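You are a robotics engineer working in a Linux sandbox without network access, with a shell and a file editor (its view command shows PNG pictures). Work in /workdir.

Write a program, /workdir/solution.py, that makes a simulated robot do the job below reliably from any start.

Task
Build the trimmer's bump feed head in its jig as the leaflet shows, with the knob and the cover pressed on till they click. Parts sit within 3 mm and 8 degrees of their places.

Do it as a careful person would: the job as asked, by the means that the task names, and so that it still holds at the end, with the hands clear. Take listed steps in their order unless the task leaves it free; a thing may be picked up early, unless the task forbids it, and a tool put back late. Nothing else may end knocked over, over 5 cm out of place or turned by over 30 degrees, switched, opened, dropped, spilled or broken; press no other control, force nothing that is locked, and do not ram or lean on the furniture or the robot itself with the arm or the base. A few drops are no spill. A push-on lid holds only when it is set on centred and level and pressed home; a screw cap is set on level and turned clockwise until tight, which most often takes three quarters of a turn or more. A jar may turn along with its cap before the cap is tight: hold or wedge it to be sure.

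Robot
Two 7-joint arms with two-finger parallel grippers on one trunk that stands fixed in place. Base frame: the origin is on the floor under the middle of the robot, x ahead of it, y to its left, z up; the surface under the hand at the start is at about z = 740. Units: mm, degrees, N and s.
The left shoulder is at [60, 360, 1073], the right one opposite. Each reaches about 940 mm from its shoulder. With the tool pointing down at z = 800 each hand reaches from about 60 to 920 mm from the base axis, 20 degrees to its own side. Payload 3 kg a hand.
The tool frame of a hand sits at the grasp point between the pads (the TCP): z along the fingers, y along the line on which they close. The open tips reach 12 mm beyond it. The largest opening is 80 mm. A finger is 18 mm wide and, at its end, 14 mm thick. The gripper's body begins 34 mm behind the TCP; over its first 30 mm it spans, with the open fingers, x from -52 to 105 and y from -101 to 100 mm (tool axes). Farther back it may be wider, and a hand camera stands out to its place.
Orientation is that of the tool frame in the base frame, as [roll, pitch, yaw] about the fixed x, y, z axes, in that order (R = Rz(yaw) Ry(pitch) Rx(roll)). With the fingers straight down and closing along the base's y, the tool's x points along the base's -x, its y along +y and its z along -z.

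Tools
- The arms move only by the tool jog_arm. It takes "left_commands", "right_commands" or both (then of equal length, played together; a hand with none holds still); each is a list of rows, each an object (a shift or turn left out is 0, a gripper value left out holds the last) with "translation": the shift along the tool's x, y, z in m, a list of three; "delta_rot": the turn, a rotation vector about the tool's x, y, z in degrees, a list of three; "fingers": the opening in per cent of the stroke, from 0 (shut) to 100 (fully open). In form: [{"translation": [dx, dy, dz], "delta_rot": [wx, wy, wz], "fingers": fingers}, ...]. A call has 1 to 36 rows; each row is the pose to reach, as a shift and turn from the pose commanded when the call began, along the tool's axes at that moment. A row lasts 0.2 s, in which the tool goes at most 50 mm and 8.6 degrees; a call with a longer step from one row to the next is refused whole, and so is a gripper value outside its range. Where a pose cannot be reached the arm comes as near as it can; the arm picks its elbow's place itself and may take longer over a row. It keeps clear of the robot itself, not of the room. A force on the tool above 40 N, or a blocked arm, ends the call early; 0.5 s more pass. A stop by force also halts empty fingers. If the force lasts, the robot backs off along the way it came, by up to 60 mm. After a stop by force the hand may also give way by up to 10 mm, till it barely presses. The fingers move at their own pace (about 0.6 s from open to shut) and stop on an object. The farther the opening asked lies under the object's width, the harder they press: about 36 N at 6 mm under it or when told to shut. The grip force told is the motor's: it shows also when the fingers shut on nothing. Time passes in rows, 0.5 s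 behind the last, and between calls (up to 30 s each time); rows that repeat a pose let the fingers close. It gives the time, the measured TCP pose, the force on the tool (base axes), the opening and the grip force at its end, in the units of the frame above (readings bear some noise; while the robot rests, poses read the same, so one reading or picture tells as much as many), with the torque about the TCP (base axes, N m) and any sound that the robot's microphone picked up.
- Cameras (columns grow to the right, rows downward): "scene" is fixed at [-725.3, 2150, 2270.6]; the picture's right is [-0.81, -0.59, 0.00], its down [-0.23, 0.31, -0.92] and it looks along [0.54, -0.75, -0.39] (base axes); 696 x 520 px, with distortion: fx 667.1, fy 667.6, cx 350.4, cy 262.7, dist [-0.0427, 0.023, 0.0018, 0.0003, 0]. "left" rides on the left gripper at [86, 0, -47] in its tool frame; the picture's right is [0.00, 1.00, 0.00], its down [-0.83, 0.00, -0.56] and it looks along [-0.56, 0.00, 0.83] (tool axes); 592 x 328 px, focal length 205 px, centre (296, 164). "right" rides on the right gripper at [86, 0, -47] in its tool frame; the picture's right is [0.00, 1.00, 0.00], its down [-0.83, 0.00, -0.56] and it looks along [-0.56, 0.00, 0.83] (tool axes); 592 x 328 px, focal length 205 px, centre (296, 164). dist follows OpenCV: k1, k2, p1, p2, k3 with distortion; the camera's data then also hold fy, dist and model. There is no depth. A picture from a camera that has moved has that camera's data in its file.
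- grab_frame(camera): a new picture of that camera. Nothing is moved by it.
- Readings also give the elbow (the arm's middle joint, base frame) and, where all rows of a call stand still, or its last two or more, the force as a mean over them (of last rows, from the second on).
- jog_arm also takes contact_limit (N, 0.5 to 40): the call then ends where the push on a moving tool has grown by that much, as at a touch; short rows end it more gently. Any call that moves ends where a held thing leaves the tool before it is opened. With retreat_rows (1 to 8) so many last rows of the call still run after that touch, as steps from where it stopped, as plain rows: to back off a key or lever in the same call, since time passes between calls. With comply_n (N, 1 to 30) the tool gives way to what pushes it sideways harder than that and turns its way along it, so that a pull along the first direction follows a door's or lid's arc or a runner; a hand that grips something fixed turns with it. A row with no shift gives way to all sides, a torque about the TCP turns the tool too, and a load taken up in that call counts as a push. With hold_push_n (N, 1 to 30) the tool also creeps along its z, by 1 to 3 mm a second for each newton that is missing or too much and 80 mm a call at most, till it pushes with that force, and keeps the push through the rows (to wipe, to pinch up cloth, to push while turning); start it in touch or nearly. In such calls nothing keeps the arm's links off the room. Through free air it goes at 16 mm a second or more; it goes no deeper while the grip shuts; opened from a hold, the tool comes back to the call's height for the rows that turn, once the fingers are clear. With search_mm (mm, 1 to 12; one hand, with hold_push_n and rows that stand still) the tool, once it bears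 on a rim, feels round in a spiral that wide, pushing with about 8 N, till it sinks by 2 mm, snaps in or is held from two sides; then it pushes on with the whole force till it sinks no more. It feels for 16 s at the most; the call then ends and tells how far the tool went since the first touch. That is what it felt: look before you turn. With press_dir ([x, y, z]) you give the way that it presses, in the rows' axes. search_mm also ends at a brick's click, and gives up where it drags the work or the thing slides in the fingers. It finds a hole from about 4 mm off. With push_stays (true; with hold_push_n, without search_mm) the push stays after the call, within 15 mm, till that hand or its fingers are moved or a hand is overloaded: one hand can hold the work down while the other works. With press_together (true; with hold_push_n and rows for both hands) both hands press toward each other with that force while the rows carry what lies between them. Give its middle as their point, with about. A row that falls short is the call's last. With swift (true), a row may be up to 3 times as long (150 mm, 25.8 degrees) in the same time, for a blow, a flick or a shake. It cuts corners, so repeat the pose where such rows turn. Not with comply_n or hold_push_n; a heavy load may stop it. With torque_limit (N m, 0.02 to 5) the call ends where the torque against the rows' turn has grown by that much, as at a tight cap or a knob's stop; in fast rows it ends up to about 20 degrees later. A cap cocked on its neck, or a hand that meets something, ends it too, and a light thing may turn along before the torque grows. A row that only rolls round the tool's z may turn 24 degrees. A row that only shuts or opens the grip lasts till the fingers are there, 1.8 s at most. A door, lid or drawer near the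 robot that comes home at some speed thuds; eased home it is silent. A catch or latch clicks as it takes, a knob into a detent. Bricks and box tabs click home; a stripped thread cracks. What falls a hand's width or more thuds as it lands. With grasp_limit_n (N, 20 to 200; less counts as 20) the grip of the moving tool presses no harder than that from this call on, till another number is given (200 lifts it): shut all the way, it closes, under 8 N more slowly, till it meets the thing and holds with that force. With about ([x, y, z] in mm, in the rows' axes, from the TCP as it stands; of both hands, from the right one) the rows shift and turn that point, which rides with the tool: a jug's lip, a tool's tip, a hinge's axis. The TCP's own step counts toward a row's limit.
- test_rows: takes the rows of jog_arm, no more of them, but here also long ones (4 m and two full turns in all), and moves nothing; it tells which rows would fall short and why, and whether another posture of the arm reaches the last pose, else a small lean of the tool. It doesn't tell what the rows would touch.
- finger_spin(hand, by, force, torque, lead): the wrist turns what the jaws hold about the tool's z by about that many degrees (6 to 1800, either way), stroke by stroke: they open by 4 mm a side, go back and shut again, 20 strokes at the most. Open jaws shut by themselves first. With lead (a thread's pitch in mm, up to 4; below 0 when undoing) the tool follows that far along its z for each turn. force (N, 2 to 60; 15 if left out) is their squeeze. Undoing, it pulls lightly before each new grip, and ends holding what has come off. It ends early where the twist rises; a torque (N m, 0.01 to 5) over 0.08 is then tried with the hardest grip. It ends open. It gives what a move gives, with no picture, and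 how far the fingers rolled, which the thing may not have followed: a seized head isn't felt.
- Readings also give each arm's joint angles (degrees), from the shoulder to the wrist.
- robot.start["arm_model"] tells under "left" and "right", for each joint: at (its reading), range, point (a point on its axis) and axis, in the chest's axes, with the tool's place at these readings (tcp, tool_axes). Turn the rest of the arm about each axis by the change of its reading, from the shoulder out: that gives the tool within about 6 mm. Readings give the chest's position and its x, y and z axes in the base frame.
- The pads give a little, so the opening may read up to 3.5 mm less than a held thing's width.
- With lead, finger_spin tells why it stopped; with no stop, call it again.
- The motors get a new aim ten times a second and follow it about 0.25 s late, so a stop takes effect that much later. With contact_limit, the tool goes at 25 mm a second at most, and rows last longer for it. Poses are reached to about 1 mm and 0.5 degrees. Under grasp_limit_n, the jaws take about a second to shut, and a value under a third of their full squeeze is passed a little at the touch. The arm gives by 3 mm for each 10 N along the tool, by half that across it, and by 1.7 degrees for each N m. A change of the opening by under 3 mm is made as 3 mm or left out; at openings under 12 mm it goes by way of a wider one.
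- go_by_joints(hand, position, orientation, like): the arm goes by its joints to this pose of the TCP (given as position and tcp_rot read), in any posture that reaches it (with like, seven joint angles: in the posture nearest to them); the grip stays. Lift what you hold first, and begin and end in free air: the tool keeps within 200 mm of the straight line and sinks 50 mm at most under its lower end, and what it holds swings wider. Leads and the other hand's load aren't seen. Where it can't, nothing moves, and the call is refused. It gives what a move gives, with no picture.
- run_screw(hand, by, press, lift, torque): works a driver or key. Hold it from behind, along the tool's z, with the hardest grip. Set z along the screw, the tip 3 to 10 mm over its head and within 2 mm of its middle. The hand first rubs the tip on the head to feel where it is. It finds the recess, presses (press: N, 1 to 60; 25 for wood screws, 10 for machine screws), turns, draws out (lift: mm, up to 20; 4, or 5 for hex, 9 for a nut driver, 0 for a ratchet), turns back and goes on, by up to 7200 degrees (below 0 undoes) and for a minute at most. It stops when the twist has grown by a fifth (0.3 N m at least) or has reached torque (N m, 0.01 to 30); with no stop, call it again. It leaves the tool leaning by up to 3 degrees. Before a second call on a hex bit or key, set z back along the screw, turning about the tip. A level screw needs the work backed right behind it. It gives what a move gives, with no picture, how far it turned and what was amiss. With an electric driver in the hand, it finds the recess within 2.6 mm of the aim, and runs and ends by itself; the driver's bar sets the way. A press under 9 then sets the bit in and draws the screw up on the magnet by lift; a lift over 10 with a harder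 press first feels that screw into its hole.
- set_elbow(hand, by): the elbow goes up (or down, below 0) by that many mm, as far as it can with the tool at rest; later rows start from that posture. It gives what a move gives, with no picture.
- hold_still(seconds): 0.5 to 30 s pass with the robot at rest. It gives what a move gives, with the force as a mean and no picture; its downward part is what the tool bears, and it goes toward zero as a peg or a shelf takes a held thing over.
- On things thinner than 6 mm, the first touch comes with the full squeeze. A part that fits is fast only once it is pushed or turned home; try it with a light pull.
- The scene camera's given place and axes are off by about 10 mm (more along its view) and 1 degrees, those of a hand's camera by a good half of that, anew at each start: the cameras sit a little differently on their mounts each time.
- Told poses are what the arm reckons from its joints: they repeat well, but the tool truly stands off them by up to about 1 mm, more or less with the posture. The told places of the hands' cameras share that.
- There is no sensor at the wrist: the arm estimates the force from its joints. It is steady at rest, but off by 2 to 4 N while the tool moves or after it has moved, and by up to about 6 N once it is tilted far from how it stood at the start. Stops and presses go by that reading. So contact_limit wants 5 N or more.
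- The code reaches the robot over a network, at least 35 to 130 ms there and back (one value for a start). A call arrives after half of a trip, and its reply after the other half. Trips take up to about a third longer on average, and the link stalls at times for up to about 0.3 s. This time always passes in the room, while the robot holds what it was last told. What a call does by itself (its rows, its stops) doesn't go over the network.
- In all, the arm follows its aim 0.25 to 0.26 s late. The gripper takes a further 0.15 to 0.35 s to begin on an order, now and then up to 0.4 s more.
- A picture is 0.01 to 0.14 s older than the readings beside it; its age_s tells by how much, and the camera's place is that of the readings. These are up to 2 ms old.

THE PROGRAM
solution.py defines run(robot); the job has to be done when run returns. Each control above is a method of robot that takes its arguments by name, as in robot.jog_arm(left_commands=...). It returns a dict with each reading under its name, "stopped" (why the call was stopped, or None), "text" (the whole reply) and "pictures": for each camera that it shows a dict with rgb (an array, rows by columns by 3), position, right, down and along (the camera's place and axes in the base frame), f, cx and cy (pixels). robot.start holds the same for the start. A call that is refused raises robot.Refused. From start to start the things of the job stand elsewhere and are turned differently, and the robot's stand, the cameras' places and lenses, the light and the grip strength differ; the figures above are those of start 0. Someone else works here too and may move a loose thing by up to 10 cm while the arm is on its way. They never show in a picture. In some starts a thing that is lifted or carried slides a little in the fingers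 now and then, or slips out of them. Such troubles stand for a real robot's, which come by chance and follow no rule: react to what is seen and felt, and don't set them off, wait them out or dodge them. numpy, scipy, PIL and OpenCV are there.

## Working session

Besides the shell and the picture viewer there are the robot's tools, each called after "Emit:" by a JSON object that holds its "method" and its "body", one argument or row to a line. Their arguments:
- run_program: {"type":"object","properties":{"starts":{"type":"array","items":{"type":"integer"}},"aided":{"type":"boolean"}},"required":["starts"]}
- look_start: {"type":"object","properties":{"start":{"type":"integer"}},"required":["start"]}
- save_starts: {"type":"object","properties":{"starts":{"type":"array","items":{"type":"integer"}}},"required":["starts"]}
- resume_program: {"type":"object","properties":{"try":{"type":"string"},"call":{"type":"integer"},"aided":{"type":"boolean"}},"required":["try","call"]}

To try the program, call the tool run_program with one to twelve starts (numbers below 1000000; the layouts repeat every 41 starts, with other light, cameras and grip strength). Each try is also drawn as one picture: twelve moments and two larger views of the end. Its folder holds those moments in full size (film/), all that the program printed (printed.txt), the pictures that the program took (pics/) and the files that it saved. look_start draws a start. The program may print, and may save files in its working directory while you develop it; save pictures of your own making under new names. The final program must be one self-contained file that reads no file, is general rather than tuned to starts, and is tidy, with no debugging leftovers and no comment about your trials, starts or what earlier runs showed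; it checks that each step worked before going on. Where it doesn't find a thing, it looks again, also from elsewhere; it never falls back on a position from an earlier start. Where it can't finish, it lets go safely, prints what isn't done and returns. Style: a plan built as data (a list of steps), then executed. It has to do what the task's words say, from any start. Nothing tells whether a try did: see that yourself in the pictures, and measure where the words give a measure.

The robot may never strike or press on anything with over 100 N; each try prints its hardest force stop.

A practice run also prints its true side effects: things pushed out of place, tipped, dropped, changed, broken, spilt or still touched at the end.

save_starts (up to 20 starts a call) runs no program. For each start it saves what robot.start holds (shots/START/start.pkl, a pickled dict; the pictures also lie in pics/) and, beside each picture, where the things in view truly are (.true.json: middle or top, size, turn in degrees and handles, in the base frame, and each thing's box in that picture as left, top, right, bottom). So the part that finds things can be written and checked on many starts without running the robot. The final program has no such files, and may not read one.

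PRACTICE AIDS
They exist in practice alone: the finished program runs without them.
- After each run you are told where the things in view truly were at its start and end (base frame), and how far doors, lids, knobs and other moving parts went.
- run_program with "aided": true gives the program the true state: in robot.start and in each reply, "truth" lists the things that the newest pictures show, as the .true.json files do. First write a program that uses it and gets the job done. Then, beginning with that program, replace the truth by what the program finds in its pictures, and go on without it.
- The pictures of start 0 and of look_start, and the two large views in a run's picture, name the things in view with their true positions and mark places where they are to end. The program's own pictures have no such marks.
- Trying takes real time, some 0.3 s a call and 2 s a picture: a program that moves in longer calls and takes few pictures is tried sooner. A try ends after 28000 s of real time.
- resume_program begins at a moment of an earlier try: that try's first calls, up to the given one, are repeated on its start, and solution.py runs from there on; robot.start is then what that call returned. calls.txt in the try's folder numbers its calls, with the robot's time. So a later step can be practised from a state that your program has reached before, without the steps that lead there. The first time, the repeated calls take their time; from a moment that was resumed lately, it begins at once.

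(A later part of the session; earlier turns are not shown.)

```bash
cd /workdir && ls && wc -l src/* dev/*.py && cat src/a_geometry.py src/b_motion.py
```

```text
dev
pics
runs
shots
solution.py
src
start0
tab.py
  157 src/a_geometry.py
  241 src/b_motion.py
  173 src/c_vision.py
   32 src/d_models.py
   88 src/e_metal.py
   58 dev/base.py
    5 dev/build.py
    8 dev/cal6.py
   91 dev/collect.py
   75 dev/data.py
    8 dev/fake.py
   62 dev/fit0.py
   17 dev/fit1.py
   28 dev/kin.py
   13 dev/mont.py
   21 dev/ortho.py
   24 dev/s_kit.py
   32 dev/s_parts.py
   34 dev/shape.py
   15 dev/t_first.py
   15 dev/t_gbj.py
   20 dev/t_kit.py
   15 dev/t_kit2.py
   15 dev/t_route.py
   17 dev/t_route2.py
   36 dev/t_small.py
 1300 total
"""Builds the trimmer's bump feed head in its jig, in the order of the leaflet.

Lengths are in mm, angles in degrees, poses are 4 x 4 matrices in the base frame.
"""
import itertools
from dataclasses import dataclass, field

import cv2
import numpy as np
from scipy import ndimage
from scipy.optimize import least_squares
from scipy.spatial.transform import Rotation

TABLE = 740.0
SIDES = ("left", "right")


class Trouble(Exception):
    """Something did not work this time."""


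# ---------------------------------------------------------------- geometry

def shift(x=0.0, y=0.0, z=0.0):
    pose = np.eye(4)
    pose[:3, 3] = x, y, z
    return pose


def turn(axes, *angles):
    pose = np.eye(4)
    pose[:3, :3] = Rotation.from_euler(axes, [angles], degrees=True).as_matrix()[0]
    return pose


def nudge(pose, by):
    """The pose shifted by by[:3] and turned about its own origin by by[3:], in base axes."""
    moved = pose.copy()
    moved[:3, :3] = Rotation.from_rotvec(by[3:6], degrees=True).as_matrix() @ pose[:3, :3]
    moved[:3, 3] += by[:3]
    return moved


def apply(pose, points):
    """Points carried by one pose or by a stack of poses."""
    return points @ np.swapaxes(pose[..., :3, :3], -1, -2) + pose[..., None, :3, 3]


def fingers_down(yaw=0.0, lean=0.0):
    """The tool's turn; at yaw 0 its camera looks ahead, and a lean points the fingers ahead."""
    return turn("yz", 180 - lean, yaw)


def heading(pose):
    return np.degrees(np.arctan2(pose[1, 0], pose[0, 0]))


def tilt(pose):
    return np.degrees(np.arccos(np.clip(pose[2, 2], -1, 1)))


def grid(*axes):
    return np.array(list(itertools.product(*axes)), float)


def span(reach, step):
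    count = int(round(reach / step))
    return np.arange(-count, count + 1) * float(step)


def unit(vectors):
    return vectors / (np.linalg.norm(vectors, axis=-1, keepdims=True) + 1e-9)


def inv(pose):
    return np.linalg.inv(pose)


class Solid:
    """A box (size: its half widths), or a cylinder or hexagon (size: its radius), from z0 to z1.

    A cylinder may be bored, and slit so far to both sides of its y axis.
    """

    def __init__(self, kind, size, z0, z1, at=np.eye(4), bore=0.0, slit=0.0):
        self.kind, self.size, self.bore, self.slit = kind, size, bore, slit
        self.half = (z1 - z0) / 2
        self.pose = at @ shift(z=z0 + self.half)
        self.extent = np.array([*size, self.half] if kind == "box" else [size, size, self.half])

    def moved(self, pose):
        return Solid(self.kind, self.size, -self.half, self.half, pose @ self.pose, self.bore, self.slit)

    def distance(self, points):
        """Signed distance from the surface."""
        x, y, z = np.moveaxis(np.abs((points - self.pose[:3, 3]) @ self.pose[:3, :3]), -1, 0)
        if self.kind == "box":
            x, y = x - self.size[0], y - self.size[1]
            side = np.where((x > 0) & (y > 0), np.hypot(x, y), np.maximum(x, y))
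        elif self.kind == "hexagon":
            side = np.maximum(y, 0.866 * x + 0.5 * y) - 0.866 * self.size
        else:
            radius = np.hypot(x, y)
            side = np.maximum(radius - self.size, self.bore - radius if self.bore else -np.inf)
            side = np.maximum(side, self.slit - x if self.slit else -np.inf)
        z = z - self.half
        return np.where((side > 0) & (z > 0), np.hypot(side, z), np.maximum(side, z))

    def edges(self, step, eye=None):
        """Points along the edges and the edges' directions; for an eye, a cylinder's outline too."""
        up, lines, uprights = np.array([0, 0, self.half]), [], []
        if self.kind == "round":
            for radius in filter(None, (self.size, self.bore)):
                angle = np.linspace(0, 2 * np.pi, max(8, int(6.3 * radius / step)), endpoint=False)
                ring = np.c_[np.cos(angle), np.sin(angle), 0 * angle]
                lines += [(radius * ring + end, np.cross([0, 0, 1], ring)) for end in (up, -up)]
            if eye is not None:
                x, y, _ = (eye - self.pose[:3, 3]) @ self.pose[:3, :3]
                if np.hypot(x, y) > self.size:
                    angle = np.arctan2(y, x) + np.arccos(self.size / np.hypot(x, y)) * np.array([1, -1])
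                    uprights = self.size * np.c_[np.cos(angle), np.sin(angle), 0 * angle]
        else:
            angle = np.radians(np.arange(0, 360, 60))
            uprights = (self.extent * [(1, 1, 0), (-1, 1, 0), (-1, -1, 0), (1, -1, 0)] if self.kind == "box"
                        else self.size * np.c_[np.cos(angle), np.sin(angle), 0 * angle])
            for a, b in zip(uprights, np.roll(uprights, 1, 0)):
                lines += [segment(a + end, b + end, step) for end in (up, -up)]
        lines += [segment(foot - up, foot + up, step) for foot in uprights]
        points, directions = join(lines)
        kept = np.abs(points[:, 0]) >= self.slit
        return apply(self.pose, points[kept]), directions[kept] @ self.pose[:3, :3].T


def segment(a, b, step):
    count = int(round(np.linalg.norm(b - a) / step))
    return a + (np.arange(count)[:, None] + 0.5) / max(count, 1) * (b - a), np.tile(unit(b - a), (count, 1))


def join(lines):
    return np.vstack([line[0] for line in lines]), np.vstack([line[1] for line in lines])


def placed(solids, pose):
    return [solid.moved(pose) for solid in solids]


def distance(solids, points, within=60.0):
    """Each point's distance from the nearest solid, told exactly up to `within`."""
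    nearest = np.full(points.shape[:-1], within)
    if points.size:
        flat = points.reshape(-1, 3)
        low, high = flat.min(0) - within, flat.max(0) + within
        for solid in solids:
            reach = np.abs(solid.pose[:3, :3]) @ solid.extent
            if np.all(solid.pose[:3, 3] + reach > low) and np.all(solid.pose[:3, 3] - reach < high):
                nearest = np.minimum(nearest, solid.distance(points))
    return nearest
from a_geometry import *  # DEV


# ---------------------------------------------------------------- the arms

CAMERA = shift(86, 0, -47) @ turn("zy", 90, -34.2)
FREE_AIR = 10.0
CAUTION = 15.0

# Room that the arms keep out of: round the head's mast, and outside the right upper arm,
# where the workshop's pillar may stand out of the cameras' sight.
KEEP_OUT = [Solid("round", 70, 0, 2500), Solid("hexagon", 200, 0, 2500, shift(293, -559) @ turn("z", 45))]

# How far each elbow may be swung to the left of the line from its shoulder to its hand.
SWINGS = {"left": (0, -60, 60, -130, 130), "right": (40, 80, 120, 160, 200, 240)}


def finger_solids(opening):
    return [Solid("box", (9, thick / 2), z0, z1, shift(y=sign * (opening / 2 + inset + thick / 2)))
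            for sign in (1, -1) for inset, thick, z0, z1 in ((0, 14, -8, 12), (2, 18, -22, -8), (8, 19, -34, -22))]


PALM = [Solid("box", (20, 101), -100, -34), Solid("box", (7, 101), -67, -34),
        Solid("box", (16, 15), -83, -47, shift(-36)), Solid("box", (32, 8), -100, -64, shift(50)),
        Solid("box", (12, 12), -26, -4, CAMERA), Solid("round", 48, -160, -100)]


def hand_spheres(opening, load=()):
    """Small spheres all over the hand and its load, in the tool frame."""
    groups = [(finger_solids(opening), 8, 0.0), (PALM, 13, 2.5), (load, 8, 0.0)]
    clouds = [(solid.edges(step)[0], radius) for solids, step, radius in groups for solid in solids]
    corners = [apply(solid.pose, grid(*[(-1, 1)] * 3) * solid.extent) for solid in finger_solids(opening) + PALM[:5]]
    clouds += [(points, 0.0 if index < 6 else 2.5) for index, points in enumerate(corners)]
    return (np.vstack([points for points, _ in clouds]),
            np.concatenate([np.full(len(points), radius) for points, radius in clouds]))


class Arm:
    """Kinematics of one arm, for many postures at a time."""

    LINK_RADII = np.array([62] * 3 + [58] * 3 + [56] * 3 + [32] * 4 + [50] * 5)

    def __init__(self, start, side):
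        model = start["arm_model"][side]
        chest = shift(*start["chest position"])
        chest[:3, :3] = np.array(start["chest axes"]).T
        self.zero, self.swings = np.array(model["at"]), np.array(SWINGS[side], float)
        self.limits = np.array(model["range"]) + [6, -6]
        self.limits[3, 0] = 36  # short of a stretched arm
        self.points = apply(chest, np.array(model["point"]))
        self.axes = unit(np.array(model["axis"]) @ chest[:3, :3].T)
        self.tool = shift(*model["tcp"])
        self.tool[:3, :3] = Rotation.from_matrix(np.array(model["tool_axes"]).T).as_matrix()
        self.tool = chest @ self.tool

    def forward(self, joints):
        """Tool poses, and a point and the direction of each joint's axis."""
        poses, points, axes = np.tile(np.eye(4), (len(joints), 1, 1)), [], []
        for point, axis, angle in zip(self.points, self.axes, np.radians(joints - self.zero).T):
            points.append(poses[:, :3, :3] @ point + poses[:, :3, 3])
            axes.append(poses[:, :3, :3] @ axis)
            twist = np.zeros((4, 4))
            twist[:3, :3], twist[:3, 3] = np.cross(np.eye(3), axis), np.cross(point, axis)
            angle = angle[:, None, None]
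            poses = poses @ (np.eye(4) + np.sin(angle) * twist + (1 - np.cos(angle)) * (twist @ twist))
        return poses @ self.tool, np.stack(points, 1), np.stack(axes, 1)

    def leftward(self, tools):
        """The level direction across the line from the shoulder to each wrist."""
        return unit(np.cross([0, 0, 1], tools[:, :3, 3] - 200 * tools[:, :3, 2] - self.points[0]))

    def swing(self, joints):
        tools, points, _ = self.forward(joints)
        return ((points[:, 3] - self.points[0]) * self.leftward(tools)).sum(1)

    def inverse(self, tools, swings, seeds=None):
        """Joints for the tool poses with the elbow so far swung, and which of them get there."""
        leftward = self.leftward(tools)
        if seeds is None:
            bearing = np.degrees(np.arctan2(-leftward[:, 0], leftward[:, 1]))
            yaw = np.degrees(np.arctan2(-tools[:, 0, 1], tools[:, 1, 1]))
            seeds = np.tile([0.0, 35, 0, 100, 0, 55, 0], (len(tools), 1))
            seeds[:, 0], seeds[:, 2], seeds[:, 4] = bearing + 0.35 * swings, -0.35 * swings, 0.2 * swings
            seeds[:, 6] = (bearing - yaw - 0.1 * swings + 225) % 360 - 225
        joints, busy = seeds.copy(), np.arange(len(seeds))
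        for _ in range(30):
            now, points, axes = self.forward(joints[busy])
            have, want, left = now[:, :3, :3], tools[busy, :3, :3], leftward[busy, None]
            error = np.c_[tools[busy, :3, 3] - now[:, :3, 3], 150 * np.cross(have, want, axis=1).sum(2),
                          swings[busy] - ((points[:, 3:4] - self.points[0]) * left).sum(2)[:, 0]]
            short = (np.abs(error[:, :6]).max(1) > 0.1) | (np.abs(error[:, 6]) > 3) | ((have * want).sum((1, 2)) < 2)
            elbow = (np.cross(axes, points[:, 3:4] - points) * left).sum(2) * (np.arange(7) < 3)
            rates = np.dstack([np.cross(axes, now[:, None, :3, 3] - points), 300 * axes, elbow])[short]
            busy = busy[short]
            if not len(busy):
                break
            step = rates @ np.linalg.solve(rates.transpose(0, 2, 1) @ rates + 60 * np.eye(7), error[short, :, None])
            step = np.degrees(step[..., 0])
            step /= np.maximum(1, np.abs(step).max(1, keepdims=True) / 22)
            joints[busy] = np.clip(joints[busy] + step, *self.limits.T)
        return joints, ~np.isin(np.arange(len(seeds)), busy)

    def raised(self, joints):
        """Postures like this one with the hand higher up."""
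        tool = self.forward(joints[None])[0][0]
        inward = unit((self.points[0] - tool[:3, 3]) * [1, 1, 0])
        lifts = ((0, 50), (20, 130), (40, max(TABLE + 340 - tool[2, 3], 20)))
        tools = np.array([shift(*(back * inward + [0, 0, up])) @ tool for back, up in lifts])
        lifted, there = self.inverse(tools, self.swing(joints[None]).repeat(3), np.tile(joints, (3, 1)))
        return lifted[there]

    def stops(self, a, b):
        """A joint move cut into short pieces, with the tool kept from sagging between its ends."""
        joints = np.linspace(a, b, int(np.max(np.abs(b - a) / [45, 30, 45, 45, 60, 60, 150])) + 2)
        tools = self.forward(joints)[0]
        tools[:, 2, 3] = np.maximum(tools[:, 2, 3], np.linspace(tools[0, 2, 3], tools[-1, 2, 3], len(joints)))
        lifted, there = self.inverse(tools, self.swing(joints), joints)
        return np.where(there[:, None], lifted, joints)

    def strain(self, joints):
        """Grows towards the joints' limits and with a twisted upper arm or forearm."""
        slack = np.minimum(joints - self.limits[:, 0], self.limits[:, 1] - joints)
        return 3 * (np.maximum(1 - slack / 22, 0) ** 2).sum(1) + (joints[:, [2, 4]] ** 2).sum(1) / 100 ** 2

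    def links(self, joints):
        """Centres of the spheres that cover the links."""
        _, points, axes = self.forward(joints)
        upper, elbow, wrist, flange = (points[:, j] for j in (2, 3, 4, 6))
        centres = [upper - back * axes[:, 2] for back in (30, 100, 170)]
        centres += [elbow + aside * axes[:, 3] for aside in (-55, 0, 55)]
        centres += [wrist - back * axes[:, 4] for back in (330, 270, 210)]
        centres += [wrist - back * axes[:, 4] + aside * axes[:, 5] for back in (140, 80) for aside in (-80, 80)]
        centres += [wrist + aside * axes[:, 5] for aside in (-75, 0, 75)]
        centres += [flange - back * axes[:, 6] for back in (70, 140)]
        return np.stack(centres, 1)


class Rig:
    """The robot, moved so that it keeps clear of the things it is told about."""

    def __init__(self, robot):
        self.robot, self.state = robot, robot.start
        self.arms = {side: Arm(robot.start, side) for side in SIDES}

    def tool(self, side):
        return shift(*self.state[side + "_position"]) @ turn("xyz", *self.state[side + "_tcp_rot"])

    def joints(self, side):
        return np.array(self.state[side + "_joint angles"], float)

    def gap(self, side):
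        return self.state[side + "_finger_gap"]

    def call(self, name, **arguments):
        try:
            self.state = {**self.state, **getattr(self.robot, name)(**arguments)}
        except self.robot.Refused as refusal:
            raise Trouble(f"{name} was refused: {refusal}") from refusal
        return self.state

    def jog(self, side, target, step=25.0, **options):
        """Goes straight to the target pose, and tells whether it got through without a stop."""
        change = inv(self.tool(side)) @ target
        twist = Rotation.from_matrix(change[:3, :3]).as_rotvec(degrees=True)
        count = int(min(max(np.linalg.norm(change[:3, 3]) / step, np.linalg.norm(twist) / 6), 35)) + 1
        rows = [{"translation": (change[:3, 3] * share / 1000).tolist(), "delta_rot": (twist * share).tolist()}
                for share in np.arange(1, count + 1) / count]
        return not self.call("jog_arm", **{side + "_commands": rows}, **options)["stopped"]

    def fingers(self, side, opening, **options):
        self.call("jog_arm", **{side + "_commands": [{"fingers": float(np.clip(opening / 0.8, 0, 100))}]}, **options)

    def other_arm(self, side):
        other = SIDES[side == "left"]
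        centres = self.arms[other].links(self.joints(other)[None])[0]
        return ([Solid("round", radius, -radius, radius, shift(*centre))
                 for centre, radius in zip(centres, Arm.LINK_RADII)]
                + placed([Solid("box", (105, 105), -130, 15)], self.tool(other)))

    def hand_room(self, side, tools, hand, things):
        """Room round each of the hand's spheres at each tool pose."""
        points, radii = hand
        centres = apply(tools, points)
        around = distance(KEEP_OUT + self.other_arm(side), centres) - CAUTION
        return np.minimum(distance(things, centres), around) - radii

    def link_room(self, side, joints, things):
        solids = [solid for solid in things if solid.pose[2, 3] > TABLE + 50] + KEEP_OUT + self.other_arm(side)
        return distance(solids, self.arms[side].links(joints), 150.0) - Arm.LINK_RADII

    def postures(self, side, tools, hand, things, margin=FREE_AIR):
        """For each tool pose the best joints, and their cost: infinite where there is no way."""
        arm, count = self.arms[side], len(SWINGS[side])
        best, cost = np.zeros((len(tools), 7)), np.full(len(tools), np.inf)
        near = np.flatnonzero(np.linalg.norm(tools[:, :3, 3] - 207 * tools[:, :3, 2] - arm.points[0], axis=1) < 810)
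        room = self.hand_room(side, tools[near], hand, things).min(1, initial=60)
        near, room = near[room > margin], room[room > margin]
        joints, there = arm.inverse(np.repeat(tools[near], count, 0), np.tile(arm.swings, len(near)))
        costs = np.full(len(joints), np.inf)
        spare = self.link_room(side, joints[there], things).min(1, initial=60) - CAUTION
        costs[there] = np.where(spare > 0, arm.strain(joints[there]) + 2 * np.exp(-np.abs(spare) / 12), np.inf)
        choice = costs.reshape(-1, count).argmin(1) + count * np.arange(len(near))
        best[near], cost[near] = joints[choice], costs[choice] + 3 * np.exp((margin - room) / 3)
        return best, cost

    def route(self, side, goal, hand, things):
        """Postures, a short joint move apart, that lead to the goal through free air."""
        arm, start = self.arms[side], self.joints(side)

        def room(joints):
            return np.hstack([self.hand_room(side, arm.forward(joints)[0], hand, things),
                              self.link_room(side, joints, things) + FREE_AIR / 2])

        def leg(a, b):
            stops = arm.stops(nodes[a], nodes[b])
            path = np.vstack([np.linspace(p, q, int(np.abs(p - q).max() / 4) + 3) for p, q in zip(stops, stops[1:])])
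            needed = np.minimum(FREE_AIR, np.minimum(at_start if a == 0 else np.inf, at_goal) - 2)
            return list(stops[1:]) if np.all(room(path) > needed) else None

        inward = 45 if side == "right" else -10
        nodes = [start, goal, *arm.raised(start), *arm.raised(goal),
                 np.r_[inward - start[2], start[1:]], np.array([inward + 25, 5, -25, 104, 0, 72, goal[6]])]
        at_start, at_goal = room(np.array(nodes[:2]))
        ways = [(0, *via, 1) for count in range(4) for via in itertools.permutations(range(2, len(nodes)), count)]
        ways.sort(key=lambda way: sum(np.abs(nodes[a] - nodes[b]).max() + 15 for a, b in zip(way, way[1:])))
        legs = {}
        for way in ways:
            pairs = list(zip(way, way[1:]))
            if all(legs.get(pair, True) for pair in pairs) and all(
                    legs.get(pair) or legs.setdefault(pair, leg(*pair)) for pair in pairs):
                return [joints for pair in pairs for joints in legs[pair]]
        raise Trouble(f"the {side} arm has no free way")

    def travel(self, side, goal, things, load=()):
        for joints in self.route(side, goal, hand_spheres(self.gap(side), load), things):
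            tool = self.arms[side].forward(joints[None])[0][0]
            self.call("go_by_joints", hand=side, position=tool[:3, 3].tolist(), like=joints.tolist(),
                      orientation=Rotation.from_matrix(tool[:3, :3]).as_euler("xyz", degrees=True).tolist())
            astray = np.ptp(self.arms[side].links(np.array([joints, self.joints(side)])), axis=0).max()
            if self.state["stopped"] or astray > 40:
                raise Trouble(f"the {side} arm did not get where it was sent: {self.state['stopped']}")
```

```bash
cd /workdir && cat src/c_vision.py src/d_models.py src/e_metal.py
```

```text
from b_motion import *  # DEV


# ---------------------------------------------------------------- pictures

class View:
    """One picture of a hand camera. `mount` is that camera's correction, shared by all its pictures."""

    def __init__(self, picture, tool, opening, mount):
        self.rgb = np.asarray(picture["rgb"], np.float32)
        self.told = shift(*picture["position"])
        self.told[:3, :3] = Rotation.from_matrix(np.c_[picture["right"], picture["down"], picture["along"]]).as_matrix()
        self.focus, self.centre = picture["f"], np.array([picture["cx"], picture["cy"]]) - 0.5
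        self.tool, self.mount = tool, mount
        self.fingers = placed(finger_solids(opening), tool)
        self.fields = {}
        self.blocked = self.covered([], 3).astype(np.float32)

    def camera(self, mount=None):
        return self.told @ nudge(np.eye(4), self.mount if mount is None else mount)

    def eye(self):
        return self.camera()[:3, 3]

    def pixel(self, point):
        """The width of a pixel at that point."""
        return max((point - self.eye()) @ self.told[:3, 2], 30) / self.focus

    def project(self, points, mount=None):
        """Columns and rows; far outside the picture for what lies behind the camera."""
        camera = self.camera(mount)
        local = (points - camera[:3, 3]) @ camera[:3, :3]
        return local[..., :2] * (self.focus / np.maximum(local[..., 2:], 1e-2)) + self.centre

    def covered(self, solids, grow):
        """The pixels that the solids or the fingers take up."""
        mask = np.zeros(self.rgb.shape[:2], np.uint8)
        for solid in [*solids, *self.fingers]:
            pixels = self.project(solid.edges(max(solid.extent.max() / 12, 1))[0])
            pixels = pixels[np.abs(pixels).max(1) < 4000]
            if len(pixels) > 2:
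                cv2.fillConvexPoly(mask, cv2.convexHull(np.round(pixels).astype(np.int32)), 1)
        return cv2.dilate(mask, cv2.getStructuringElement(cv2.MORPH_ELLIPSE, (2 * grow + 1,) * 2)) > 0

    def tint(self, *weights):
        """How far each pixel's colour leans to this mix of red, green and blue, whatever its brightness."""
        smooth = cv2.GaussianBlur(self.rgb, (0, 0), 0.8)
        return smooth @ np.float32(weights) / (smooth.mean(2) + 15)

    def edge_field(self, blur):
        """Edge direction as a doubled angle, near 1 in length on a clear edge and near 0 on a plain surface."""
        if blur not in self.fields:
            smooth = np.log(cv2.GaussianBlur(self.rgb, (0, 0), blur) + 30)
            across, down = (cv2.Sobel(smooth, cv2.CV_32F, *order, scale=1 / 8) for order in ((1, 0), (0, 1)))
            energy = (across ** 2 + down ** 2).sum(2)
            floor = 6 * np.percentile(energy, 30) + 0.0004 / blur ** 2
            ridge = cv2.dilate(energy, np.ones((2 * int(blur + 0.5) + 1,) * 2, np.uint8))
            doubled = np.dstack([(across ** 2 - down ** 2).sum(2), 2 * (across * down).sum(2)])
            self.fields[blur] = doubled / (ridge + floor)[..., None]
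        return self.fields[blur]

    def shows(self, points, solids):
        """Which points are in the picture, and not behind the solids or the fingers."""
        pixels = self.project(points)
        seen = np.all((pixels > 3) & (pixels < np.array(self.rgb.shape[1::-1]) - 4), 1)
        seen &= lookup(self.blocked, pixels) == 0
        rays = unit(self.eye() - points[seen])[:, None] * np.geomspace(0.7, 120, 26)[:, None]
        seen[seen] = distance(solids, points[seen, None] + rays, 0.0).min(1) > -0.15
        return seen

    def outline(self, solids, spacing, others=()):
        """Points, so many pixels apart, on the edges that this view shows, and the edges' normals in the picture."""
        points, directions = join([solid.edges(spacing * self.pixel(solid.pose[:3, 3]), self.eye()) for solid in solids])
        seen = self.shows(points, [*solids, *others])
        points, directions = points[seen], directions[seen]
        along = self.project(points + 0.1 * directions) - self.project(points)
        kept = np.linalg.norm(along, axis=1) * self.pixel(solids[0].pose[:3, 3]) > 0.02
        return points[kept], unit(along[kept])[:, ::-1] * [-1, 1]

    def agreement(self, points, normals, blur):
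        """From -1 to 1: how well the picture's edges at the points lie across the normals."""
        doubled = np.c_[normals[:, 0] ** 2 - normals[:, 1] ** 2, 2 * normals[:, 0] * normals[:, 1]]
        return (lookup(self.edge_field(blur), self.project(points)) * doubled).sum(-1)

    def nearest_edges(self, points, normals, reach):
        """For each point the pixel of the best edge along its normal, and from 0 to 1 how clear that edge is."""
        pixels, steps = self.project(points), span(reach + 1.5, 0.25)
        lines = pixels[:, None] + steps[:, None] * normals[:, None]
        profile = sum(lookup(self.rgb, lines + aside * normals[:, None, ::-1] * [1, -1], cv2.INTER_CUBIC)
                      for aside in (-1, 0, 1)) / 3
        slope = np.linalg.norm(profile[:, 4:] - profile[:, :-4], axis=2) / (profile.mean((1, 2))[:, None] + 30)
        steps, rows = steps[2:-2], np.arange(len(points))[:, None]
        summit = ndimage.maximum_filter1d(slope, 5) == slope
        summit[:, :3] = summit[:, -3:] = False
        merit = summit * np.sqrt(slope) * np.exp(-0.5 * (steps / (0.7 * reach)) ** 2)
        window = np.clip(merit.argmax(1), 3, len(steps) - 4)[:, None] + np.arange(-3, 4)
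        crest = slope[rows, window]
        weights = crest - crest.min(1, keepdims=True) + 1e-9
        offsets = (weights * steps[window]).sum(1) / weights.sum(1)
        clearness = summit.any(1) * crest[:, 3] ** 2 / (crest[:, 3] ** 2 + 0.08 ** 2)
        return pixels + offsets[:, None] * normals, clearness


def lookup(image, pixels, how=cv2.INTER_LINEAR):
    """The image's values at any array of pixel places, 0 outside it."""
    flat = pixels.reshape(-1, 2).astype(np.float32)
    rows = np.pad(flat, ((0, 1024 - len(flat) % 1024), (0, 0))).reshape(-1, 1024, 2)
    values = cv2.remap(image.astype(np.float32, copy=False), rows, None, how)
    return values.reshape(-1, *image.shape[2:])[:len(flat)].reshape(pixels.shape[:-1] + image.shape[2:])


def top_map(views, images, weights, cells):
    """The views' images laid on the cells and averaged, and the weight that each cell got."""
    total = count = 0
    for view, image, weight in zip(views, images, weights):
        pixels = view.project(cells)
        total, count = total + lookup(image * weight, pixels), count + lookup(weight, pixels)
    return total / np.maximum(count, 1e-3), count


# ---------------------------------------------------------------- fitting models to pictures

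FLAT, RAISED, TILTING, ANY_WAY = (0, 1, 5), (0, 1, 2, 5), (0, 1, 2, 3, 4), range(6)
MOUNT_DOUBT = np.array([4, 4, 9, 0.6, 0.6, 0.6])


def score(views, model, pose, others=(), blur=1.0):
    """The mean agreement of the pictures with the model's edges."""
    votes = np.concatenate([view.agreement(*view.outline(placed(model, pose), 2.5, others), blur) for view in views])
    return votes.sum() / (len(votes) + 20)


def scan(views, model, poses, offsets, others=(), blur=1.5):
    """Tries each pose at each offset; gives for each pose the best score and place, the best first."""
    results = []
    for pose in poses:
        total, count = np.zeros(len(offsets)), 20
        for view in views:
            points, normals = view.outline(placed(model, pose), 2.5 * blur, others)
            total += view.agreement(points + offsets[:, None], normals, blur).sum(1)
            count += len(points)
        results.append((total.max() / count, shift(*offsets[total.argmax()]) @ pose))
    return sorted(results, key=lambda result: -result[0])


def fit(views, model, pose, free, reaches=(3, 2, 1.5), others=(), mount=None):
    """Moves the model in its free ways till its edges lie on the pictures'; corrects a camera's mount as well."""
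    free = [*free, *range(6, 6 if mount is None else 12)]
    for reach in reaches:
        matches = []
        for view in views:
            points, normals = view.outline(placed(model, pose), 3, others)
            if len(points):
                matches.append((view, apply(inv(pose), points), normals, *view.nearest_edges(points, normals, reach)))
        if not matches:
            break

        def misses(change):
            return np.concatenate([((view.project(apply(nudge(pose, change), local), view.mount + change[6:]) - found)
                                    * normals).sum(1) for view, local, normals, found, _ in matches])

        missed, clearness = misses(np.zeros(12)), np.concatenate([match[-1] for match in matches])
        rates = np.array([(misses(0.01 * axis) - missed) / 0.01 for axis in np.eye(12)[free]])
        stiffness = np.r_[np.full(6, 0.05), 10 / MOUNT_DOUBT ** 2][free]
        held = np.r_[np.zeros(6), np.zeros(6) if mount is None else mount][free]
        change = np.zeros(12)
        for softness in np.geomspace(reach, max(reach / 4, 0.5), 8):
            weighted = rates * clearness / (1 + ((missed + change[free] @ rates) / softness) ** 2)
            change[free] = -np.linalg.solve(weighted @ rates.T + np.diag(stiffness), weighted @ missed + stiffness * held)
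        pose = nudge(pose, change)
        if mount is not None:
            mount += change[6:]
    return pose
from c_vision import *  # DEV


# ---------------------------------------------------------------- the kit

def rounds(*sizes, at=np.eye(4)):
    return [Solid("round", radius, z0, z1, at) for radius, z0, z1 in sizes]


def mirrored(size, z0, z1, x, y):
    return [Solid("box", size, z0, z1, shift(*at)) for at in {(x, y), (-x, y), (x, -y), (-x, -y)}]


# The kit's frame has its origin on the table under the housing, and x points to the leaflet.
BOARD = [Solid("box", (100, 240), 2, 14, shift(20))]
FIXTURES = [*rounds((34, 14, 30), (21, 30, 34), at=shift(50, -180)), *rounds((15.3, 14, 18), at=shift(-30, -105)),
            *rounds((8.2, 14, 36), at=shift(-35, 95)), *rounds((9, 14, 22), at=shift(65, 95)),
            *rounds((11.2, 14, 20), at=shift(55, 180)), Solid("box", (33, 33), 14, 26),
            *(Solid("box", (12.6, 7.6), 14, 17.3, shift(-35, y)) for y in (150, 205))]
HOUSING = [Solid("round", 46, 27, 58.5, bore=43, slit=13), *rounds((43, 28, 31), (9.5, 31, 40.3)),
           *mirrored((3.6, 1.4), 27, 58, 9.95, 44), *mirrored((6.35, 1.4), 27, 40.5, 0, 44),
           *mirrored((2.7, 1.4), 43, 57, 46.7, 12.2)]

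# A part's frame has its origin in the part's middle, and the kit's axes once the part is fitted.
BOLT = [Solid("hexagon", 7.5, 5.5, 16), *rounds((3.9, -16, 5.5))]
EYELET = [*mirrored((9, 1.1), -9, 9.2, 0, 3.05), Solid("box", (6, 1.95), -9, 9),
          *rounds((2.6, -4.15, 4.15), at=turn("x", 90))]
SPRING = [Solid("round", 12.5, -13, 13, bore=10.5)]
SPOOL = rounds((37, -18.3, -16.5), (34.7, -16.5, 1.7), (37, 1.7, 4.1), (17, 4.1, 18.2))
KNOB = rounds((26, -13.2, -10.4), (21.9, -10.4, 8.9), (19.5, 8.9, 12.8))
COVER = [Solid("round", 46, 1.2, 2.8, bore=23), Solid("round", 27.8, 2.8, 13.7, bore=23),
         *mirrored((1.45, 10.2), -13.5, 2.8, 47.75, 0)]
from d_models import *  # DEV
from scipy.optimize import minimize  # DEV


# ---------------------------------------------------------------- bright metal

# Neither the green top nor wood, in light or shade, has any of this mix of red, green and blue; grey has.
FOREIGN = np.float32([0.18, -0.71, 0.67])


def skin(solids, step):
    """Points all over the surface, and the normal at each, as long as the area that it stands for."""
    reach = np.max([np.abs(solid.pose[:3, :3]) @ solid.extent + np.abs(solid.pose[:3, 3]) for solid in solids], 0)
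    points = grid(*(span(size + step, step) for size in reach))
    depth = distance(solids, points)
    points, depth = points[(depth <= 0) & (depth > -step)], depth[(depth <= 0) & (depth > -step)]
    normals = unit(np.stack([distance(solids, points + axis) - depth for axis in 1e-3 * np.eye(3)], 1)
                   - np.stack([distance(solids, points - axis) - depth for axis in 1e-3 * np.eye(3)], 1))
    return points - depth[:, None] * normals, normals * step ** 2


class Gleam:
    """The shine round one spot of a view. Bright metal shows where it mirrors the room, not the table."""

    def __init__(self, view, spot, others):
        self.view, self.others, self.scale = view, others, view.pixel(spot)
        window = np.zeros(view.rgb.shape[:2], np.uint8)
        ball = view.project(spot + 25 * unit(grid(*[(-1, -0.4, 0.4, 1)] * 3)))
        cv2.fillConvexPoly(window, cv2.convexHull(np.clip(ball, -4000, 4000).astype(np.int32)), 1)
        self.window = (window * ~view.covered(others, 2)).astype(np.float32)
        shine = view.rgb @ FOREIGN
        known = cv2.GaussianBlur(shine, (0, 0), 1.0)[self.window > 0]
        self.shine = (shine - (np.percentile(known, 35) if len(known) else 0)) * self.window
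        self.images = {}

    def image(self, blur):
        if blur not in self.images:
            smooth = cv2.GaussianBlur(self.shine, (0, 0), max(blur / self.scale, 0.6))
            self.images[blur] = cv2.GaussianBlur(smooth, (0, 0), max(blur / self.scale, 0.6)) / (np.linalg.norm(smooth) + 20)
        return self.images[blur]

    def template(self, part, pose, hiding):
        """The part's points that shine in this view, a weight for each, and the share that the window shows."""
        points, normals = apply(pose, part.skin[0]), part.skin[1] @ pose[:3, :3].T
        to_eye, sizes = unit(self.view.eye() - points), np.linalg.norm(normals, axis=1)
        areas = (to_eye * normals).sum(1)
        weights = areas * np.clip(3 * (2 * areas * normals[:, 2] / (sizes ** 2 + 1e-9) - to_eye[:, 2]) + 0.5, 0, 1)
        if part.wire:
            weights = 0.3 * sizes
        lit = np.flatnonzero(weights > 0)
        lit = lit[self.view.shows(points[lit], [] if part.wire else placed(part.model, pose))]
        whole = weights[lit].sum() + 1e-6
        lit = lit[self.view.shows(points[lit], hiding)]
        pixels = self.view.project(points[lit])
        weights = weights[lit] * lookup(self.window, pixels) / self.scale ** 2
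        if weights.sum() < 3:
            return part.skin[0][:1], np.zeros(1), 0.0
        pixels = np.round(pixels - pixels.min(0) + 10).astype(int)
        canvas = np.zeros(pixels.max(0) + 10, np.float32)
        np.add.at(canvas, tuple(pixels.T), weights)
        share = weights.sum() * self.scale ** 2 / whole
        weights = weights / np.maximum(cv2.GaussianBlur(canvas, (0, 0), 1.0)[tuple(pixels.T)], 1)
        canvas[:] = 0
        np.add.at(canvas, tuple(pixels.T), weights)
        norm = np.linalg.norm(cv2.GaussianBlur(canvas, (0, 0), max(part.blur / self.scale, 0.6)))
        return part.skin[0][lit], weights / norm, share


def likeness(gleams, part, pose, hiding):
    """A function that tells from 0 to 1 how well the shine fits the part at poses near this one."""
    templates = [gleam.template(part, pose, hiding) for gleam in gleams]
    shares = sum(share for _, _, share in templates) + 0.1
    return lambda poses: sum(share / shares * lookup(gleam.image(part.blur), gleam.view.project(apply(poses, points))) @ weights
                             for gleam, (points, weights, share) in zip(gleams, templates))


def polish(gleams, part, pose, hiding):
    """The best pose near this one, and how well it fits."""
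    for _ in range(2):
        like = likeness(gleams, part, pose, hiding)

        def moved(x):
            return nudge(pose, np.r_[x[:3], 0, 0, 5 * x[3]])

        best = minimize(lambda x: -like(moved(x)), np.zeros(4), method="Nelder-Mead",
                        options=dict(initial_simplex=np.eye(5, 4) * 0.8, xatol=0.04, fatol=1e-3))
        pose = moved(best.x)
    return float(likeness(gleams, part, pose, hiding)(pose)), pose
```

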